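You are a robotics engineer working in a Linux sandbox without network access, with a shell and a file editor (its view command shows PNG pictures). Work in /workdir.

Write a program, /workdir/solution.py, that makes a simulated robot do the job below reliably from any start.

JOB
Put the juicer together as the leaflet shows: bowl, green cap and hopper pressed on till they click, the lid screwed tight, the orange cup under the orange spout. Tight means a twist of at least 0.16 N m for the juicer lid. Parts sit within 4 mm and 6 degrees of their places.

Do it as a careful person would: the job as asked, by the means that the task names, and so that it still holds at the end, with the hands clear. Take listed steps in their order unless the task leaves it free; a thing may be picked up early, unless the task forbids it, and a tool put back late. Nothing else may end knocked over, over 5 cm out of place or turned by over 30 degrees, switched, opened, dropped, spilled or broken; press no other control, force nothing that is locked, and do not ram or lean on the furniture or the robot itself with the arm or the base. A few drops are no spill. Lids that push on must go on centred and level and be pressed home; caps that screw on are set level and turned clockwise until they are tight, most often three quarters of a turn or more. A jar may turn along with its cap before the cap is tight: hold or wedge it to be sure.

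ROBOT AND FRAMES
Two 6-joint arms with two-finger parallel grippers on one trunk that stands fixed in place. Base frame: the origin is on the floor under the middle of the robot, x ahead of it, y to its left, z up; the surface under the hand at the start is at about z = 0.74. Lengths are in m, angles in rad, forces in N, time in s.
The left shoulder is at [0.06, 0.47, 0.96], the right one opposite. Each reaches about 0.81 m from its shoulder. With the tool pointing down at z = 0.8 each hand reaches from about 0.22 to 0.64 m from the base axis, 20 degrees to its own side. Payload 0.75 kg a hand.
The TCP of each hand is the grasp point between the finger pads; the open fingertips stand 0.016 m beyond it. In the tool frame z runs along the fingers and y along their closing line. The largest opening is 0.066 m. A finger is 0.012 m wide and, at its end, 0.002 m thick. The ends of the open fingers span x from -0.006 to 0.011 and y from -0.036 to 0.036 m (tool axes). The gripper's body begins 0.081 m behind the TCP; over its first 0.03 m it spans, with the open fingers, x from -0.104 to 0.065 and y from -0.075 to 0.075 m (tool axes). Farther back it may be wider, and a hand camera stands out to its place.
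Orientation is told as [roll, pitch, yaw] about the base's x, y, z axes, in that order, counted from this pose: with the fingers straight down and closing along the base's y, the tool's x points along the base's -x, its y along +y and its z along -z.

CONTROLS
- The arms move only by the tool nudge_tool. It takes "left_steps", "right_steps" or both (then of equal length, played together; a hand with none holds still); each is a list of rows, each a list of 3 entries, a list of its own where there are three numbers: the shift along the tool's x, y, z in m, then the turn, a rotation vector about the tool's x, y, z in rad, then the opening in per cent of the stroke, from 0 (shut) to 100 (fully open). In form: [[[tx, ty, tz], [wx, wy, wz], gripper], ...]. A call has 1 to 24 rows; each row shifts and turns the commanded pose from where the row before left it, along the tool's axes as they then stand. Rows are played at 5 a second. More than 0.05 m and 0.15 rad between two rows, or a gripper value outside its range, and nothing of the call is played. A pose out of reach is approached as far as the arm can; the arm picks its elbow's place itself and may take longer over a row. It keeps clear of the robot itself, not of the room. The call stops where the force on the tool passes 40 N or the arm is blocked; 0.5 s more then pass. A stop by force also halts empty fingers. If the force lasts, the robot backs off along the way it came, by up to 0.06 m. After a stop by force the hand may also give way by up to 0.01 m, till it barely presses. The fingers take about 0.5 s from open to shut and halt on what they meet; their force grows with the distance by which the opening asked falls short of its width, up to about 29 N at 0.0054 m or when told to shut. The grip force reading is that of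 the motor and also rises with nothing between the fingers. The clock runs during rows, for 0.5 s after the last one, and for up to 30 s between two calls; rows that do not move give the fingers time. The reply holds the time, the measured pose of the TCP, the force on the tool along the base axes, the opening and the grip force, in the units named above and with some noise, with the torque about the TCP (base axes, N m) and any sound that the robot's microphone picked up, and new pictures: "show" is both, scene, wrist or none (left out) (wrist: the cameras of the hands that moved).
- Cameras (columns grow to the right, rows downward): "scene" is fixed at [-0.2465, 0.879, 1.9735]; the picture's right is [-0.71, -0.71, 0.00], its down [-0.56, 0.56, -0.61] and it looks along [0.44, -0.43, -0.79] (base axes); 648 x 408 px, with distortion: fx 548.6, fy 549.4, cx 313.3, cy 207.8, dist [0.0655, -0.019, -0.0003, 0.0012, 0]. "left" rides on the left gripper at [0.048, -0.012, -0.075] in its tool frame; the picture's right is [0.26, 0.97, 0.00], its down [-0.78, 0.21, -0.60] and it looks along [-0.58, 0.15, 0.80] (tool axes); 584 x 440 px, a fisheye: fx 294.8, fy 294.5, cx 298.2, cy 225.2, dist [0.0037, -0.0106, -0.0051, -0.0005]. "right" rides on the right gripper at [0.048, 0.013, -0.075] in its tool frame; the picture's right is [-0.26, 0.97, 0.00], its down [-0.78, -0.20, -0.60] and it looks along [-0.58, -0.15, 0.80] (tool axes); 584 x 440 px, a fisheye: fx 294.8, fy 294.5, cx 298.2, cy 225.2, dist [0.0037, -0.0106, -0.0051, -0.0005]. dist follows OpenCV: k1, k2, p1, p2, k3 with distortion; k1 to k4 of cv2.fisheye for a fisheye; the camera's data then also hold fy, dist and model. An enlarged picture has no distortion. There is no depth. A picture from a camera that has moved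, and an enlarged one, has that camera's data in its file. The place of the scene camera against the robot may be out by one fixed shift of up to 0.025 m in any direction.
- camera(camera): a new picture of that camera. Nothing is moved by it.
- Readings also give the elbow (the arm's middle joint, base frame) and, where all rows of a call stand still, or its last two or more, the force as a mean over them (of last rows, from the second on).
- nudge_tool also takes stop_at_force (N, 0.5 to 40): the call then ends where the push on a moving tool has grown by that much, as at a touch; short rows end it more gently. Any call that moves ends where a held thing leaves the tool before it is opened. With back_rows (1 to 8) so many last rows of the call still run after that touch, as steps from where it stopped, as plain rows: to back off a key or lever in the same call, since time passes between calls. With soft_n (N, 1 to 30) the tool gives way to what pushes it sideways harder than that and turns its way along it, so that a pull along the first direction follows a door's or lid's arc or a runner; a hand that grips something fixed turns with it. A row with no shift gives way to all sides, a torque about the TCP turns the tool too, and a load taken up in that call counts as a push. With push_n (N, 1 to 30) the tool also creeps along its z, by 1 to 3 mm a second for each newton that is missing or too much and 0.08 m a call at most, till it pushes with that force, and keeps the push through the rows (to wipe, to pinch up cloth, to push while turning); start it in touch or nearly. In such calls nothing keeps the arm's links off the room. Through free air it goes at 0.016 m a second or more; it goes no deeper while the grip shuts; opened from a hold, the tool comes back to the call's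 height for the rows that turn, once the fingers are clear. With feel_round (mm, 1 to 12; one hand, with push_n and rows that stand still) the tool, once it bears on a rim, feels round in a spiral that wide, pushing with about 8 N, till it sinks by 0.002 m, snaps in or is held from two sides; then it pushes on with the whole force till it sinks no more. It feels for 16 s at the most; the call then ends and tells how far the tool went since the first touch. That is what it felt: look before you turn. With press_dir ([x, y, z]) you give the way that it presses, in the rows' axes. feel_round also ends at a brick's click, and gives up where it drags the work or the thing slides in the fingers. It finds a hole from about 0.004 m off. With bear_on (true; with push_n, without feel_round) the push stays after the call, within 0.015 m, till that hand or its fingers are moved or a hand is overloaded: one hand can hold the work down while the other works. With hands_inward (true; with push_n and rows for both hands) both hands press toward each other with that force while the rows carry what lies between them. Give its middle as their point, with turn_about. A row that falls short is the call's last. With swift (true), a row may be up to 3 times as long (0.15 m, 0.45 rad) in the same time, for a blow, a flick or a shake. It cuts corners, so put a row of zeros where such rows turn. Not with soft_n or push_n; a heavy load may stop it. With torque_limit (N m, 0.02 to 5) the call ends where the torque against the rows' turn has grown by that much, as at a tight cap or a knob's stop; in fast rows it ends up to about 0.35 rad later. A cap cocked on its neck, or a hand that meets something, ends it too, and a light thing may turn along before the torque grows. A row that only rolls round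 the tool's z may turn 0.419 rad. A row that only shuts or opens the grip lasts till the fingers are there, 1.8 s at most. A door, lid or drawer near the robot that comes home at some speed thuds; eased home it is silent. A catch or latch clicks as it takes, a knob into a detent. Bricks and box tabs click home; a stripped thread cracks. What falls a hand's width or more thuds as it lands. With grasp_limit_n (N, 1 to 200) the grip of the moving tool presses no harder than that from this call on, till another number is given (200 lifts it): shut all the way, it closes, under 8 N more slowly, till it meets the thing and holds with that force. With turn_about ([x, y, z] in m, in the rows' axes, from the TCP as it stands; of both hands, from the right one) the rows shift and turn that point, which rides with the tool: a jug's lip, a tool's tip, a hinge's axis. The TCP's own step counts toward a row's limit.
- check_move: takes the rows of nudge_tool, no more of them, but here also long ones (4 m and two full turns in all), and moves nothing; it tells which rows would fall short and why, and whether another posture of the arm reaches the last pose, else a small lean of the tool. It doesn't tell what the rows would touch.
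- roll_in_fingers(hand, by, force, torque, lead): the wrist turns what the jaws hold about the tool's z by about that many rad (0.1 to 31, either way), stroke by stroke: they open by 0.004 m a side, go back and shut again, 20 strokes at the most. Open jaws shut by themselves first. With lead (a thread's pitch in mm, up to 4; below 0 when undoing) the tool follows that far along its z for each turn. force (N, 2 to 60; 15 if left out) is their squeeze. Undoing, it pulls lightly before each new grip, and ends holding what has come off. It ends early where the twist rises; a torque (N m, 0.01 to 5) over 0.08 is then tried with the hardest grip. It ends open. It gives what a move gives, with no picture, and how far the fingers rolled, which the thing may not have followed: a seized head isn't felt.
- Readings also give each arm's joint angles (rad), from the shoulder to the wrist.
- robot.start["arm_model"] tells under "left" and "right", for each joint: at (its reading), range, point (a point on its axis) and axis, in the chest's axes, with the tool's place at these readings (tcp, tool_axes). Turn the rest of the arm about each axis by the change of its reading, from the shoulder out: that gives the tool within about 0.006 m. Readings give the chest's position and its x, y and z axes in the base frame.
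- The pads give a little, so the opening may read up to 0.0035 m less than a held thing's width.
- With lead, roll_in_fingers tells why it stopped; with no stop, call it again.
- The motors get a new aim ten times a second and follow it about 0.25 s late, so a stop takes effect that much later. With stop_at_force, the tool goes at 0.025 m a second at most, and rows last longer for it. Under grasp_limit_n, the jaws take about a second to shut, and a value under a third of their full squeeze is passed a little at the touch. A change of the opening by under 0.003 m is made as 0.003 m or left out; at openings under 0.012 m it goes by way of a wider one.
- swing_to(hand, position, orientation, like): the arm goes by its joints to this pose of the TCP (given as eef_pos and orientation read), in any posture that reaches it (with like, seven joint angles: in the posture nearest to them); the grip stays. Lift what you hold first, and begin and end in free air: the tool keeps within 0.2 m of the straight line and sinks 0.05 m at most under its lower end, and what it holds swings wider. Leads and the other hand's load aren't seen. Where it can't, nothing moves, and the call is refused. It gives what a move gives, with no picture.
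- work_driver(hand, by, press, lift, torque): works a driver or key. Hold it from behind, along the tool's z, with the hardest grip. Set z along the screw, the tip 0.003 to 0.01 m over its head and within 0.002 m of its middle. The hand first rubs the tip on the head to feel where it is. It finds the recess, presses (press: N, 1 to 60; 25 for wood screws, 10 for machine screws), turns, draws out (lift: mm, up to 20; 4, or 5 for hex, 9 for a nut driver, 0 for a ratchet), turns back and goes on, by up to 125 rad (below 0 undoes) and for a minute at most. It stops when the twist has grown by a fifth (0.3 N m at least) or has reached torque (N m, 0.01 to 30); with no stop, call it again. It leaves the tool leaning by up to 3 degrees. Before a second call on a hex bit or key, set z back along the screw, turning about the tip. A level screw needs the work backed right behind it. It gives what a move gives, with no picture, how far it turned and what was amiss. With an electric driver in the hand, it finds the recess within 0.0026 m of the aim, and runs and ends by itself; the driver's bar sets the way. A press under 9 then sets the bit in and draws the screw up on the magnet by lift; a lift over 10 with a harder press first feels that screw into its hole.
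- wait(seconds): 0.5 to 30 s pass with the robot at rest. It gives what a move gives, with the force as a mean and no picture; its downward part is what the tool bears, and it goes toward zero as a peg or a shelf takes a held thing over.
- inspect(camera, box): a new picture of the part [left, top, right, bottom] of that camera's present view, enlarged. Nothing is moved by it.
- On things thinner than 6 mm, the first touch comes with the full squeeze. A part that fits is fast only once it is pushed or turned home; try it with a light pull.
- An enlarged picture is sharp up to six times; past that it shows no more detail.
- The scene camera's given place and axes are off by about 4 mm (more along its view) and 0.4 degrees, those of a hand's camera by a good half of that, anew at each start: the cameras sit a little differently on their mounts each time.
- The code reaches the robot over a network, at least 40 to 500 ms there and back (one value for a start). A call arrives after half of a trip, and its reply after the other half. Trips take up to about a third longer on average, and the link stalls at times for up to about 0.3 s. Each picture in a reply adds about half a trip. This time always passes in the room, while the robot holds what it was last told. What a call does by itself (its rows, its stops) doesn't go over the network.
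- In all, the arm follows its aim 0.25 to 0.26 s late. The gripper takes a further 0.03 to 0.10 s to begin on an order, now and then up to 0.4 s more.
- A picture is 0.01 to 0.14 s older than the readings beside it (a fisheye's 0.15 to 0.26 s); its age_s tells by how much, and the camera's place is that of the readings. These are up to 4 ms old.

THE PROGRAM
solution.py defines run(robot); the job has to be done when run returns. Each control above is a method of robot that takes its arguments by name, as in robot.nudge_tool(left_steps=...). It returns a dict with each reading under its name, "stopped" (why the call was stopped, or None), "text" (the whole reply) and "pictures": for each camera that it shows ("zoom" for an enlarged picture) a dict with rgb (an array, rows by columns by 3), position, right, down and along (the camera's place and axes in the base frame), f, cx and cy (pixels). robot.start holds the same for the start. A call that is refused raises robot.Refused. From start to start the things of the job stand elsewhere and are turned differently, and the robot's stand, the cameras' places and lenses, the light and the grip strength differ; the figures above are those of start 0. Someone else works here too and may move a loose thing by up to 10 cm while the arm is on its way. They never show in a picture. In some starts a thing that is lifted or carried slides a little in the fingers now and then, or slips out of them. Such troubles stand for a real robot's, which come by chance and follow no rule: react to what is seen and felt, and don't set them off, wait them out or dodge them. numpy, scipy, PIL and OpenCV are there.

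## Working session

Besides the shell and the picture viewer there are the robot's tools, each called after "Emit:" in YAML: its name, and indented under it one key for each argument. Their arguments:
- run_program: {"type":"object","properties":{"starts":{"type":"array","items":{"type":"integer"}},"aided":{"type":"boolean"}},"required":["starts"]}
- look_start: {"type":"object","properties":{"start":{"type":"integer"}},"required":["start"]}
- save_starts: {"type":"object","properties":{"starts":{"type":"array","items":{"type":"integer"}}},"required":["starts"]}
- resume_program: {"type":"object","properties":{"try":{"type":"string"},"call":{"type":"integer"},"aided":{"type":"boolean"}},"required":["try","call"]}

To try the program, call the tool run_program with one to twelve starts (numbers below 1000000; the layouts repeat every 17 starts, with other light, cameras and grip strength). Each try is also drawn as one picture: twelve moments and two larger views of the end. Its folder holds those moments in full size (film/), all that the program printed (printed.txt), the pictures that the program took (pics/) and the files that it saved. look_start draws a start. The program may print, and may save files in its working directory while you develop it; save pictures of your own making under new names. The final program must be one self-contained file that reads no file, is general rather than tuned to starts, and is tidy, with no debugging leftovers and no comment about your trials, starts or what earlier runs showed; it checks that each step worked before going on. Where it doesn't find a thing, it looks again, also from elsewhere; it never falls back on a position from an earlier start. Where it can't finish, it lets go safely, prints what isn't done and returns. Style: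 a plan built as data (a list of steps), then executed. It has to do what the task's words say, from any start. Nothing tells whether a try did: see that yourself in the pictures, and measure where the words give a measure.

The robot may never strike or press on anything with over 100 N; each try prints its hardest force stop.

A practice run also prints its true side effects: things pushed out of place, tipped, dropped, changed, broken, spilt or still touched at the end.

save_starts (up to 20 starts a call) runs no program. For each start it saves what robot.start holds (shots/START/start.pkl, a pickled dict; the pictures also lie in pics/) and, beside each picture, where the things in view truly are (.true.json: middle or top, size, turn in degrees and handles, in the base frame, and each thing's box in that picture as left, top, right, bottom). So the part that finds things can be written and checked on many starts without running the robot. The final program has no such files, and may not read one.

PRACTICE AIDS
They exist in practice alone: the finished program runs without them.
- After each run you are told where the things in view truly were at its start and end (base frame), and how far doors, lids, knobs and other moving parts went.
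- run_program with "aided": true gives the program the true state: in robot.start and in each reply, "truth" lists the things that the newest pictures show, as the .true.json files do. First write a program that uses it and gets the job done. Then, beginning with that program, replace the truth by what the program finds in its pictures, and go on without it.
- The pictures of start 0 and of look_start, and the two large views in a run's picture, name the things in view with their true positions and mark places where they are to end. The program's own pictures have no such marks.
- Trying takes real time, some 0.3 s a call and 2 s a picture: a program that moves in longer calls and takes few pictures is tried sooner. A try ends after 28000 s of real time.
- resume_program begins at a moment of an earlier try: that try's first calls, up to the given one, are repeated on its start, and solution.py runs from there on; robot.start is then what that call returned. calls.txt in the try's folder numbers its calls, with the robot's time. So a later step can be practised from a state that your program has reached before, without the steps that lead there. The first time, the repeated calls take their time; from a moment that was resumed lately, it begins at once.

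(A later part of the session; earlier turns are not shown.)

Emit:
run_program:
  starts: [221,223,229,230,231,236]

```text
start 221: the program ran to its end; ended at 790 s after 553 calls; force stops 0; side effects: none; picture: runs/092_start221/film.png
truly, at the start (base frame, m): juicer base middle [0.459, 0.206, 0.802], turned -2.0 degrees; juice cup middle [0.324, 0.031, 0.779], turned 159.0 degrees; pulp cup middle [0.317, -0.076, 0.779], turned -30.0 degrees; wiper frame middle [0.658, 0.704, 0.775], turned -154.0 degrees; juicer strainer middle [0.559, -0.015, 0.782], turned -88.0 degrees; juicer auger middle [0.449, 0.015, 0.787], turned -95.0 degrees; food pusher middle [0.343, -0.195, 0.786], turned -55.0 degrees; juicer bowl middle [0.375, 0.602, 0.77], turned -76.0 degrees; drip stop cap middle [0.458, -0.198, 0.751], turned -151.0 degrees; juicer lid middle [0.598, 0.482, 0.792], turned 166.0 degrees; juicer hopper middle [0.58, -0.209, 0.758], turned -85.0 degrees
truly, at the end (base frame, m): juicer base middle [0.459, 0.206, 0.802], turned -2.0 degrees; juice cup middle [0.578, 0.201, 0.791], turned -173.0 degrees; pulp cup middle [0.342, 0.21, 0.791], turned 28.0 degrees; wiper frame middle [0.458, 0.205, 0.875], turned -108.0 degrees; juicer strainer middle [0.459, 0.206, 0.883], turned 15.0 degrees; juicer auger middle [0.458, 0.207, 0.891], turned -80.0 degrees; food pusher middle [0.46, 0.205, 0.995], turned -10.0 degrees; juicer bowl middle [0.462, 0.218, 0.865], turned -1.0 degrees; drip stop cap middle [0.551, 0.204, 0.874], turned -43.0 degrees; juicer lid middle [0.459, 0.206, 0.938], turned 108.0 degrees; juicer hopper middle [0.459, 0.206, 0.997], turned -52.0 degrees
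The juicer is put together.

start 223: the program ran to its end; ended at 1004 s after 648 calls; force stops 0; side effects: none; picture: runs/092_start223/film.png
truly, at the start (base frame, m): juicer base middle [0.397, 0.1, 0.802], turned -90.0 degrees; juice cup middle [0.241, -0.283, 0.779], turned 111.0 degrees; pulp cup middle [0.367, -0.377, 0.779], turned 58.0 degrees; wiper frame middle [0.543, 0.502, 0.775], turned -5.0 degrees; juicer strainer middle [0.364, -0.256, 0.782], turned -95.0 degrees; juicer auger middle [0.253, -0.415, 0.787], turned -158.0 degrees; food pusher middle [0.245, 0.027, 0.786], turned -33.0 degrees; juicer bowl middle [0.28, 0.401, 0.77], turned -74.0 degrees; drip stop cap middle [0.271, 0.176, 0.751], turned 21.0 degrees; juicer lid middle [0.472, 0.345, 0.792], turned -176.0 degrees; juicer hopper middle [0.522, -0.228, 0.758], turned -106.0 degrees; juicer leaflet middle [0.706, 0.141, 0.873], turned -96.0 degrees
truly, at the end (base frame, m): juicer base middle [0.397, 0.1, 0.802], turned -90.0 degrees; juice cup middle [0.397, -0.02, 0.791], turned 64.0 degrees; pulp cup middle [0.397, 0.216, 0.791], turned 15.0 degrees; wiper frame middle [0.397, 0.098, 0.875], turned -74.0 degrees; juicer strainer middle [0.398, 0.099, 0.883], turned -77.0 degrees; juicer auger middle [0.397, 0.1, 0.891], turned -98.0 degrees; food pusher middle [0.398, 0.099, 0.995], turned -63.0 degrees; juicer bowl middle [0.409, 0.097, 0.865], turned -90.0 degrees; drip stop cap middle [0.397, 0.008, 0.874], turned 168.0 degrees; juicer lid middle [0.397, 0.1, 0.938], turned 127.0 degrees; juicer hopper middle [0.397, 0.1, 0.997], turned -17.0 degrees
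truly, parts that move: white bake box lid flap turns from 90 (shut) to 0 (open) degrees: 0 at the start, 0 to 0 on the way, 0 at the end; white bake box lid turns from 90 (shut) to 0 (open) degrees: 0 at the start, 0 to 0 on the way, 0 at the end; white bake box right lid wing turns from 90 (shut) to 0 (open) degrees: 0 at the start, 0 to 0 on the way, 0 at the end
juice cup: the juice cup is not where it was
The juicer is put together.

start 229: the program ran to its end; ended at 614 s after 445 calls; force stops 0; side effects: none; picture: runs/092_start229/film.png
truly, at the start (base frame, m): juicer base middle [0.501, 0.302, 0.802], turned -87.0 degrees; juice cup middle [0.251, 0.063, 0.779], turned -79.0 degrees; pulp cup middle [0.272, -0.089, 0.779], turned 153.0 degrees; wiper frame middle [0.431, 0.851, 0.775], turned -163.0 degrees; juicer strainer middle [0.306, 0.198, 0.782], turned -65.0 degrees; juicer auger middle [0.49, -0.174, 0.787], turned 53.0 degrees; food pusher middle [0.355, 0.014, 0.786], turned 65.0 degrees; juicer bowl middle [0.304, 0.637, 0.77], turned -93.0 degrees; drip stop cap middle [0.646, 0.101, 0.751], turned 43.0 degrees; juicer lid middle [0.549, 0.597, 0.792], turned 96.0 degrees; juicer hopper middle [0.589, -0.043, 0.758], turned -58.0 degrees
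truly, at the end (base frame, m): juicer base middle [0.501, 0.301, 0.802], turned -87.0 degrees; juice cup middle [0.509, 0.184, 0.791], turned -135.0 degrees; pulp cup middle [0.496, 0.419, 0.791], turned -160.0 degrees; wiper frame middle [0.502, 0.302, 0.875], turned 124.0 degrees; juicer strainer middle [0.501, 0.303, 0.883], turned -47.0 degrees; juicer auger middle [0.502, 0.301, 0.891], turned 130.0 degrees; food pusher middle [0.503, 0.301, 0.995], turned 97.0 degrees; juicer bowl middle [0.513, 0.299, 0.865], turned -88.0 degrees; drip stop cap middle [0.505, 0.21, 0.874], turned 140.0 degrees; juicer lid middle [0.501, 0.301, 0.938], turned 33.0 degrees; juicer hopper middle [0.501, 0.301, 0.997], turned -104.0 degrees
The juicer is put together.

start 230: the program ran to its end; ended at 801 s after 538 calls; force stops 0; side effects: none; picture: runs/092_start230/film.png
truly, at the start (base frame, m): juicer base middle [0.482, 0.207, 0.802], turned -88.0 degrees; juice cup middle [0.429, -0.141, 0.779], turned -24.0 degrees; pulp cup middle [0.318, -0.237, 0.779], turned 12.0 degrees; wiper frame middle [0.655, 0.616, 0.775], turned -83.0 degrees; juicer strainer middle [0.597, -0.077, 0.782], turned 6.0 degrees; juicer auger middle [0.396, -0.028, 0.787], turned 140.0 degrees; food pusher middle [0.499, -0.044, 0.786], turned -80.0 degrees; juicer bowl middle [0.363, 0.567, 0.77], turned -86.0 degrees; drip stop cap middle [0.318, 0.058, 0.751], turned -9.0 degrees; juicer lid middle [0.547, 0.459, 0.792], turned -98.0 degrees; juicer hopper middle [0.636, -0.238, 0.758], turned -165.0 degrees
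truly, at the end (base frame, m): juicer base middle [0.482, 0.207, 0.802], turned -88.0 degrees; juice cup middle [0.487, 0.088, 0.791], turned -37.0 degrees; pulp cup middle [0.479, 0.325, 0.791], turned 31.0 degrees; wiper frame middle [0.481, 0.208, 0.875], turned -64.0 degrees; juicer strainer middle [0.481, 0.207, 0.883], turned 119.0 degrees; juicer auger middle [0.482, 0.207, 0.891], turned 172.0 degrees; food pusher middle [0.48, 0.207, 0.995], turned -62.0 degrees; juicer bowl middle [0.494, 0.204, 0.865], turned -88.0 degrees; drip stop cap middle [0.485, 0.115, 0.874], turned -36.0 degrees; juicer lid middle [0.482, 0.207, 0.938], turned -155.0 degrees; juicer hopper middle [0.482, 0.207, 0.997], turned -124.0 degrees
The juicer is put together.

start 231: the program ran to its end; ended at 897 s after 538 calls; force stops 0; side effects: none; picture: runs/092_start231/film.png
truly, at the start (base frame, m): juicer base middle [0.449, 0.167, 0.802], turned -106.0 degrees; juice cup middle [0.467, -0.102, 0.779], turned 90.0 degrees; pulp cup middle [0.32, -0.331, 0.779], turned 162.0 degrees; wiper frame middle [0.497, 0.714, 0.775], turned 44.0 degrees; juicer strainer middle [0.619, -0.13, 0.782], turned -174.0 degrees; juicer auger middle [0.29, -0.116, 0.787], turned 95.0 degrees; food pusher middle [0.278, 0.141, 0.786], turned 173.0 degrees; juicer bowl middle [0.303, 0.503, 0.77], turned -89.0 degrees; drip stop cap middle [0.41, -0.228, 0.751], turned 170.0 degrees; juicer lid middle [0.484, 0.429, 0.792], turned 170.0 degrees; juicer hopper middle [0.542, -0.304, 0.758], turned 2.0 degrees
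truly, at the end (base frame, m): juicer base middle [0.448, 0.167, 0.802], turned -107.0 degrees; juice cup middle [0.416, 0.053, 0.791], turned 87.0 degrees; pulp cup middle [0.483, 0.28, 0.791], turned 161.0 degrees; wiper frame middle [0.447, 0.169, 0.875], turned -17.0 degrees; juicer strainer middle [0.448, 0.168, 0.883], turned -148.0 degrees; juicer auger middle [0.449, 0.166, 0.891], turned 108.0 degrees; food pusher middle [0.449, 0.168, 0.995], turned -147.0 degrees; juicer bowl middle [0.459, 0.161, 0.865], turned -106.0 degrees; drip stop cap middle [0.423, 0.079, 0.874], turned 171.0 degrees; juicer lid middle [0.448, 0.167, 0.938], turned 106.0 degrees; juicer hopper middle [0.448, 0.167, 0.997], turned 32.0 degrees
The juicer is put together.

start 236: the program ran to its end; ended at 944 s after 610 calls; force stops 0; side effects: none; picture: runs/092_start236/film.png
truly, at the start (base frame, m): juicer base middle [0.348, 0.106, 0.802], turned 2.0 degrees; juice cup middle [0.43, -0.099, 0.779], turned 155.0 degrees; pulp cup middle [0.265, -0.261, 0.779], turned -49.0 degrees; wiper frame middle [0.529, 0.566, 0.775], turned -33.0 degrees; juicer strainer middle [0.616, -0.155, 0.782], turned -22.0 degrees; juicer auger middle [0.328, -0.052, 0.787], turned 178.0 degrees; food pusher middle [0.42, -0.215, 0.786], turned 121.0 degrees; juicer bowl middle [0.276, 0.425, 0.77], turned -105.0 degrees; drip stop cap middle [0.338, -0.155, 0.751], turned -127.0 degrees; juicer lid middle [0.494, 0.352, 0.792], turned 151.0 degrees; juicer hopper middle [0.509, -0.339, 0.758], turned 164.0 degrees; juicer leaflet middle [0.704, 0.139, 0.873], turned -90.0 degrees
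truly, at the end (base frame, m): juicer base middle [0.348, 0.106, 0.802], turned 2.0 degrees; juice cup middle [0.466, 0.109, 0.791], turned 79.0 degrees; pulp cup middle [0.229, 0.102, 0.791], turned 129.0 degrees; wiper frame middle [0.348, 0.104, 0.875], turned -95.0 degrees; juicer strainer middle [0.348, 0.105, 0.883], turned 36.0 degrees; juicer auger middle [0.349, 0.105, 0.891], turned -167.0 degrees; food pusher middle [0.349, 0.104, 0.995], turned 166.0 degrees; juicer bowl middle [0.351, 0.118, 0.865], turned 2.0 degrees; drip stop cap middle [0.44, 0.109, 0.874], turned -115.0 degrees; juicer lid middle [0.348, 0.106, 0.938], turned 92.0 degrees; juicer hopper middle [0.348, 0.106, 0.997], turned 178.0 degrees
strainer: the strainer is not where it was
The juicer is put together.
```

Emit:
run_program:
  starts: [232,233,234,237,224,227]

```text
start 232: the program ran to its end; ended at 698 s after 499 calls; force stops 0; side effects: none; picture: runs/093_start232/film.png
truly, at the start (base frame, m): juicer base middle [0.473, 0.311, 0.802], turned 44.0 degrees; juice cup middle [0.361, -0.033, 0.779], turned 73.0 degrees; pulp cup middle [0.436, -0.137, 0.779], turned 107.0 degrees; wiper frame middle [0.639, 0.751, 0.775], turned -168.0 degrees; juicer strainer middle [0.562, 0.018, 0.782], turned -90.0 degrees; juicer auger middle [0.437, 0.095, 0.787], turned 90.0 degrees; food pusher middle [0.322, 0.07, 0.786], turned 102.0 degrees; juicer bowl middle [0.384, 0.664, 0.77], turned -98.0 degrees; drip stop cap middle [0.3, -0.127, 0.751], turned 164.0 degrees; juicer lid middle [0.565, 0.575, 0.792], turned -89.0 degrees; juicer hopper middle [0.616, -0.16, 0.758], turned -115.0 degrees
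truly, at the end (base frame, m): juicer base middle [0.473, 0.311, 0.802], turned 44.0 degrees; juice cup middle [0.56, 0.391, 0.791], turned 162.0 degrees; pulp cup middle [0.388, 0.228, 0.791], turned -145.0 degrees; wiper frame middle [0.472, 0.311, 0.875], turned -127.0 degrees; juicer strainer middle [0.473, 0.312, 0.883], turned 178.0 degrees; juicer auger middle [0.472, 0.31, 0.891], turned 119.0 degrees; food pusher middle [0.473, 0.312, 0.995], turned 177.0 degrees; juicer bowl middle [0.467, 0.321, 0.865], turned 44.0 degrees; drip stop cap middle [0.539, 0.375, 0.874], turned -63.0 degrees; juicer lid middle [0.473, 0.311, 0.938], turned -149.0 degrees; juicer hopper middle [0.473, 0.311, 0.997], turned -44.0 degrees
The juicer is put together.

start 233: the program ran to its end; ended at 1054 s after 747 calls; force stops 0; side effects: none; picture: runs/093_start233/film.png
truly, at the start (base frame, m): juicer base middle [0.451, 0.24, 0.802], turned 2.0 degrees; juice cup middle [0.408, -0.161, 0.779], turned 107.0 degrees; pulp cup middle [0.317, -0.189, 0.779], turned 169.0 degrees; wiper frame middle [0.609, 0.639, 0.775], turned -116.0 degrees; juicer strainer middle [0.519, 0.011, 0.782], turned -142.0 degrees; juicer auger middle [0.556, -0.111, 0.787], turned -16.0 degrees; food pusher middle [0.448, -0.379, 0.786], turned -166.0 degrees; juicer bowl middle [0.357, 0.503, 0.77], turned -87.0 degrees; drip stop cap middle [0.447, -0.09, 0.751], turned -39.0 degrees; juicer lid middle [0.538, 0.474, 0.792], turned -180.0 degrees; juicer hopper middle [0.609, -0.229, 0.758], turned 112.0 degrees
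truly, at the end (base frame, m): juicer base middle [0.451, 0.24, 0.802], turned 2.0 degrees; juice cup middle [0.571, 0.245, 0.791], turned -175.0 degrees; pulp cup middle [0.335, 0.236, 0.791], turned -129.0 degrees; wiper frame middle [0.451, 0.242, 0.875], turned -113.0 degrees; juicer strainer middle [0.452, 0.241, 0.883], turned 141.0 degrees; juicer auger middle [0.45, 0.241, 0.891], turned 45.0 degrees; food pusher middle [0.452, 0.241, 0.995], turned -90.0 degrees; juicer bowl middle [0.454, 0.252, 0.865], turned 2.0 degrees; drip stop cap middle [0.543, 0.243, 0.874], turned 34.0 degrees; juicer lid middle [0.451, 0.24, 0.938], turned 122.0 degrees; juicer hopper middle [0.451, 0.24, 0.997], turned -145.0 degrees
juice cup: the juice cup is not where it was
The juicer is put together.

start 234: the program ran to its end; ended at 639 s after 491 calls; force stops 0; side effects: none; picture: runs/093_start234/film.png
truly, at the start (base frame, m): juicer base middle [0.446, 0.296, 0.802], turned -96.0 degrees; juice cup middle [0.319, 0.058, 0.779], turned -121.0 degrees; pulp cup middle [0.336, -0.112, 0.779], turned -69.0 degrees; wiper frame middle [0.559, 0.769, 0.775], turned 110.0 degrees; juicer strainer middle [0.559, 0.042, 0.782], turned 97.0 degrees; juicer auger middle [0.289, 0.229, 0.787], turned -59.0 degrees; food pusher middle [0.445, 0.067, 0.786], turned 17.0 degrees; juicer bowl middle [0.323, 0.647, 0.77], turned -78.0 degrees; drip stop cap middle [0.314, 0.341, 0.751], turned 77.0 degrees; juicer lid middle [0.504, 0.551, 0.792], turned -92.0 degrees; juicer hopper middle [0.563, -0.193, 0.758], turned 137.0 degrees
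truly, at the end (base frame, m): juicer base middle [0.446, 0.296, 0.802], turned -96.0 degrees; juice cup middle [0.434, 0.178, 0.791], turned -141.0 degrees; pulp cup middle [0.46, 0.412, 0.791], turned -78.0 degrees; wiper frame middle [0.448, 0.297, 0.875], turned 107.0 degrees; juicer strainer middle [0.447, 0.295, 0.883], turned 46.0 degrees; juicer auger middle [0.446, 0.296, 0.891], turned -34.0 degrees; food pusher middle [0.446, 0.295, 0.995], turned 43.0 degrees; juicer bowl middle [0.458, 0.292, 0.865], turned -97.0 degrees; drip stop cap middle [0.436, 0.205, 0.874], turned -48.0 degrees; juicer lid middle [0.446, 0.296, 0.938], turned -157.0 degrees; juicer hopper middle [0.446, 0.296, 0.997], turned 174.0 degrees
The juicer is put together.

start 237: the program ran to its end; ended at 885 s after 579 calls; force stops 0; side effects: none; picture: runs/093_start237/film.png
truly, at the start (base frame, m): juicer base middle [0.437, 0.203, 0.802], turned -93.0 degrees; juice cup middle [0.308, -0.126, 0.779], turned 171.0 degrees; pulp cup middle [0.288, -0.282, 0.779], turned -52.0 degrees; wiper frame middle [0.479, 0.713, 0.775], turned 30.0 degrees; juicer strainer middle [0.545, -0.051, 0.782], turned -70.0 degrees; juicer auger middle [0.268, 0.106, 0.787], turned -105.0 degrees; food pusher middle [0.249, -0.032, 0.786], turned 124.0 degrees; juicer bowl middle [0.273, 0.513, 0.77], turned -103.0 degrees; drip stop cap middle [0.314, 0.258, 0.751], turned 23.0 degrees; juicer lid middle [0.455, 0.478, 0.792], turned -96.0 degrees; juicer hopper middle [0.501, -0.253, 0.758], turned -117.0 degrees
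truly, at the end (base frame, m): juicer base middle [0.437, 0.203, 0.802], turned -93.0 degrees; juice cup middle [0.432, 0.086, 0.791], turned 138.0 degrees; pulp cup middle [0.445, 0.321, 0.791], turned -24.0 degrees; wiper frame middle [0.438, 0.204, 0.875], turned -35.0 degrees; juicer strainer middle [0.437, 0.202, 0.883], turned 18.0 degrees; juicer auger middle [0.438, 0.205, 0.891], turned -79.0 degrees; food pusher middle [0.439, 0.204, 0.995], turned 104.0 degrees; juicer bowl middle [0.449, 0.199, 0.865], turned -93.0 degrees; drip stop cap middle [0.433, 0.111, 0.874], turned 4.0 degrees; juicer lid middle [0.437, 0.203, 0.938], turned -160.0 degrees; juicer hopper middle [0.437, 0.203, 0.997], turned -122.0 degrees
hopper: the hopper is not where it was
The juicer is put together.

start 224: the program ran to its end; ended at 687 s after 500 calls; force stops 0; side effects: none; picture: runs/093_start224/film.png
truly, at the start (base frame, m): juicer base middle [0.346, 0.349, 0.802], turned -4.0 degrees; juice cup middle [0.363, -0.088, 0.779], turned 126.0 degrees; pulp cup middle [0.238, -0.048, 0.779], turned 116.0 degrees; wiper frame middle [0.433, 0.764, 0.775], turned 45.0 degrees; juicer strainer middle [0.409, 0.091, 0.782], turned 107.0 degrees; juicer auger middle [0.282, 0.175, 0.787], turned -178.0 degrees; food pusher middle [0.383, 0.203, 0.786], turned 29.0 degrees; juicer bowl middle [0.255, 0.634, 0.77], turned 94.0 degrees; drip stop cap middle [0.452, 0.201, 0.751], turned -76.0 degrees; juicer lid middle [0.496, 0.551, 0.792], turned 107.0 degrees; juicer hopper middle [0.567, -0.096, 0.758], turned -133.0 degrees
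truly, at the end (base frame, m): juicer base middle [0.346, 0.349, 0.802], turned -4.0 degrees; juice cup middle [0.464, 0.34, 0.791], turned 33.0 degrees; pulp cup middle [0.228, 0.356, 0.791], turned 107.0 degrees; wiper frame middle [0.346, 0.348, 0.875], turned -22.0 degrees; juicer strainer middle [0.346, 0.348, 0.883], turned 118.0 degrees; juicer auger middle [0.347, 0.349, 0.891], turned -136.0 degrees; food pusher middle [0.346, 0.347, 0.995], turned 42.0 degrees; juicer bowl middle [0.35, 0.36, 0.865], turned -4.0 degrees; drip stop cap middle [0.438, 0.343, 0.874], turned 70.0 degrees; juicer lid middle [0.346, 0.349, 0.938], turned 48.0 degrees; juicer hopper middle [0.346, 0.349, 0.997], turned 13.0 degrees
lid: the left arm was stopped in row 5 (left hand): the held thing left the tool
The juicer is put together.

start 227: the program ran to its end; ended at 705 s after 506 calls; force stops 0; side effects: none; picture: runs/093_start227/film.png
truly, at the start (base frame, m): juicer base middle [0.395, 0.204, 0.802], turned 174.0 degrees; juice cup middle [0.27, -0.086, 0.779], turned 43.0 degrees; pulp cup middle [0.313, -0.241, 0.779], turned -165.0 degrees; wiper frame middle [0.626, 0.701, 0.775], turned 9.0 degrees; juicer strainer middle [0.514, 0.022, 0.782], turned -32.0 degrees; juicer auger middle [0.317, 0.05, 0.787], turned -81.0 degrees; food pusher middle [0.368, -0.105, 0.786], turned -79.0 degrees; juicer bowl middle [0.314, 0.582, 0.77], turned -82.0 degrees; drip stop cap middle [0.452, -0.089, 0.751], turned 68.0 degrees; juicer lid middle [0.568, 0.52, 0.792], turned -121.0 degrees; juicer hopper middle [0.533, -0.192, 0.758], turned -145.0 degrees
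truly, at the end (base frame, m): juicer base middle [0.395, 0.204, 0.802], turned 174.0 degrees; juice cup middle [0.279, 0.216, 0.791], turned 143.0 degrees; pulp cup middle [0.514, 0.192, 0.791], turned -125.0 degrees; wiper frame middle [0.394, 0.204, 0.875], turned -129.0 degrees; juicer strainer middle [0.394, 0.205, 0.883], turned -81.0 degrees; juicer auger middle [0.394, 0.205, 0.891], turned -56.0 degrees; food pusher middle [0.394, 0.203, 0.995], turned -54.0 degrees; juicer bowl middle [0.39, 0.193, 0.865], turned 174.0 degrees; drip stop cap middle [0.303, 0.214, 0.874], turned -27.0 degrees; juicer lid middle [0.395, 0.204, 0.938], turned 177.0 degrees; juicer hopper middle [0.395, 0.204, 0.997], turned -108.0 degrees; white bake box lid flap middle [0.407, -0.893, 0.741], turned to 0.0 degrees (shut 90.0, open 0.0); white bake box left lid wing middle [0.311, -0.991, 0.741], turned to 0.0 degrees (shut 90.0, open 0.0); white bake box lid middle [0.407, -0.995, 0.741], turned to 0.0 degrees (shut 90.0, open 0.0); white bake box right lid wing middle [0.503, -0.991, 0.741], turned to 0.0 degrees (shut 90.0, open 0.0); white bake box left back ear middle [0.301, -1.101, 0.741], turned to 0.0 degrees (shut 90.0, open 0.0)
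truly, parts that move: white bake box lid flap turns from 90 (shut) to 0 (open) degrees: 0 at the start, 0 to 0 on the way, 0 at the end; white bake box left lid wing turns from 90 (shut) to 0 (open) degrees: 0 at the start, 0 to 0 on the way, 0 at the end; white bake box lid turns from 90 (shut) to 0 (open) degrees: 0 at the start, 0 to 0 on the way, 0 at the end; white bake box right lid wing turns from 90 (shut) to 0 (open) degrees: 0 at the start, 0 to 0 on the way, 0 at the end; white bake box left back ear turns from 90 (shut) to 0 (open) degrees: 0 at the start, 0 to 0 on the way, 0 at the end
The juicer is put together.
```

```bash
cd /workdir; cmp solution.py candidate4.py && echo same
```

```text
same
```

```bash
cd /workdir; cmp solution.py candidate4.py && echo same; python - <<'E'
import numpy as np
# start: base x,y,yaw; juice; pulp; cap; wiper; strainer; auger; pusher
D={221:(459,206,-2,578,201,342,210,551,204,458,205,459,206,458,207,460,205),
223:(397,100,-90,397,-20,397,216,397,8,397,98,398,99,397,100,398,99),
229:(501,301,-87,509,184,496,419,505,210,502,302,501,303,502,301,503,301),
230:(482,207,-88,487,88,479,325,485,115,481,208,481,207,482,207,480,207),
231:(448,167,-106.5,416,53,483,280,423,79,447,169,448,168,449,166,449,168),
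236:(348,106,2,466,109,229,102,440,109,348,104,348,105,349,105,349,104),
232:(473,311,44,560,391,388,228,539,375,472,311,473,312,472,310,473,312),
233:(451,240,2,571,245,335,236,543,243,451,242,452,241,450,241,452,241),
234:(446,296,-96,434,178,460,412,436,205,448,297,447,295,446,296,446,295),
237:(437,203,-93,432,86,445,321,433,111,438,204,437,202,438,205,439,204),
224:(346,349,-4,464,340,228,356,438,343,346,348,346,348,347,349,346,347),
227:(395,204,174,279,216,514,192,303,214,394,204,394,205,394,205,394,203)}
for k,v in D.items():
    b=np.array(v[:2]); a=np.radians(v[2]); u=np.array([np.cos(a),np.sin(a)]); P=np.reshape(v[3:],(-1,2))
    print(k,np.linalg.norm(P-b-np.outer([118.1,-118.1,92,0,0,0,0],u),axis=1).max().round(1),end=' mm; ')
E
```

```text
same
221 1.4 mm; 223 2.1 mm; 229 2.0 mm; 230 2.0 mm; 231 2.2 mm; 236 2.2 mm; 232 2.9 mm; 233 2.2 mm; 234 2.2 mm; 237 2.2 mm; 224 2.0 mm; 227 1.6 mm; 
```

View /workdir/runs/093_start224/film.png

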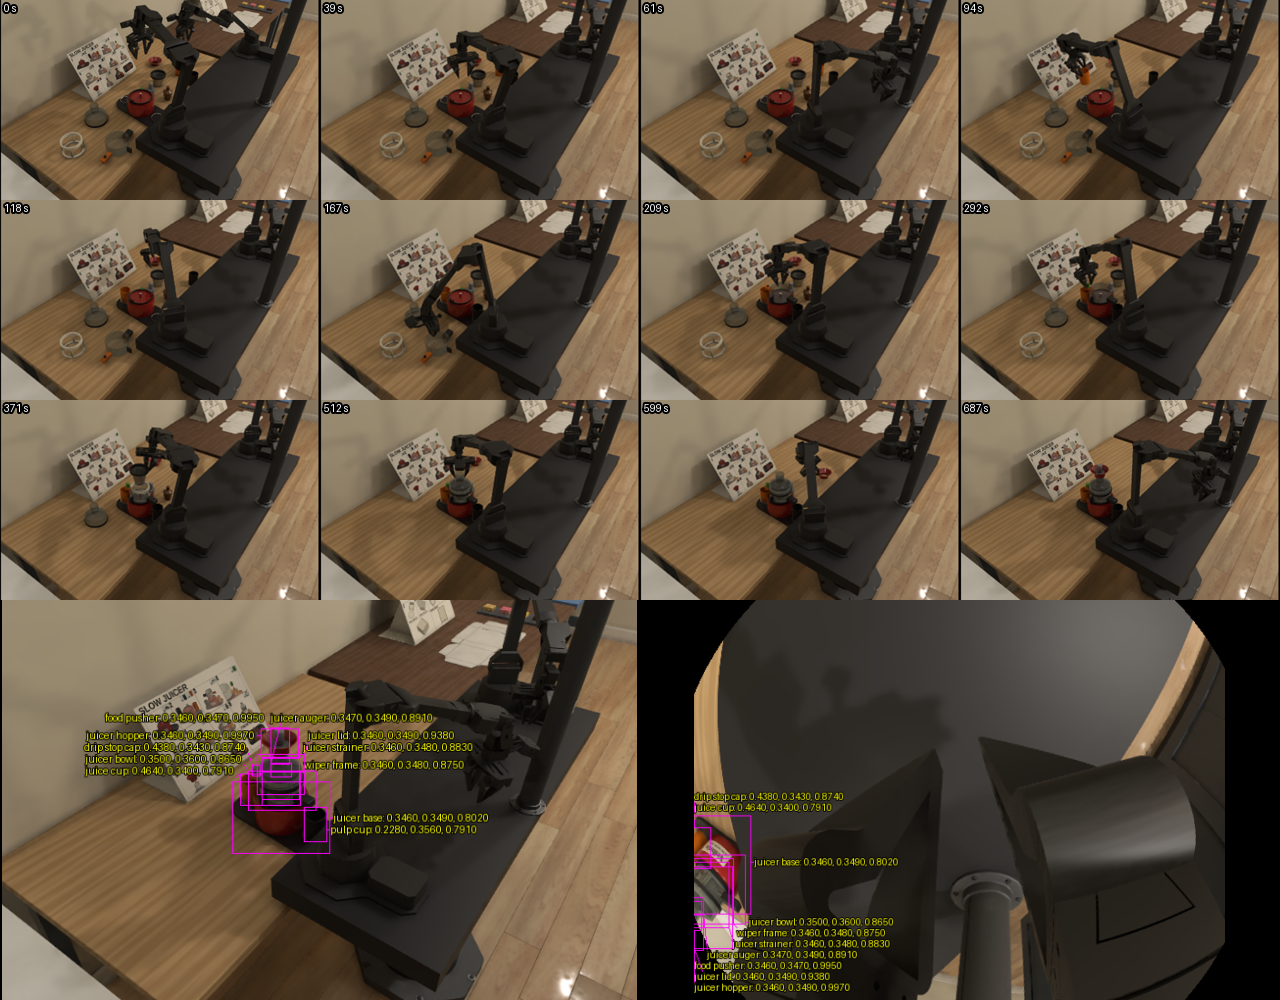

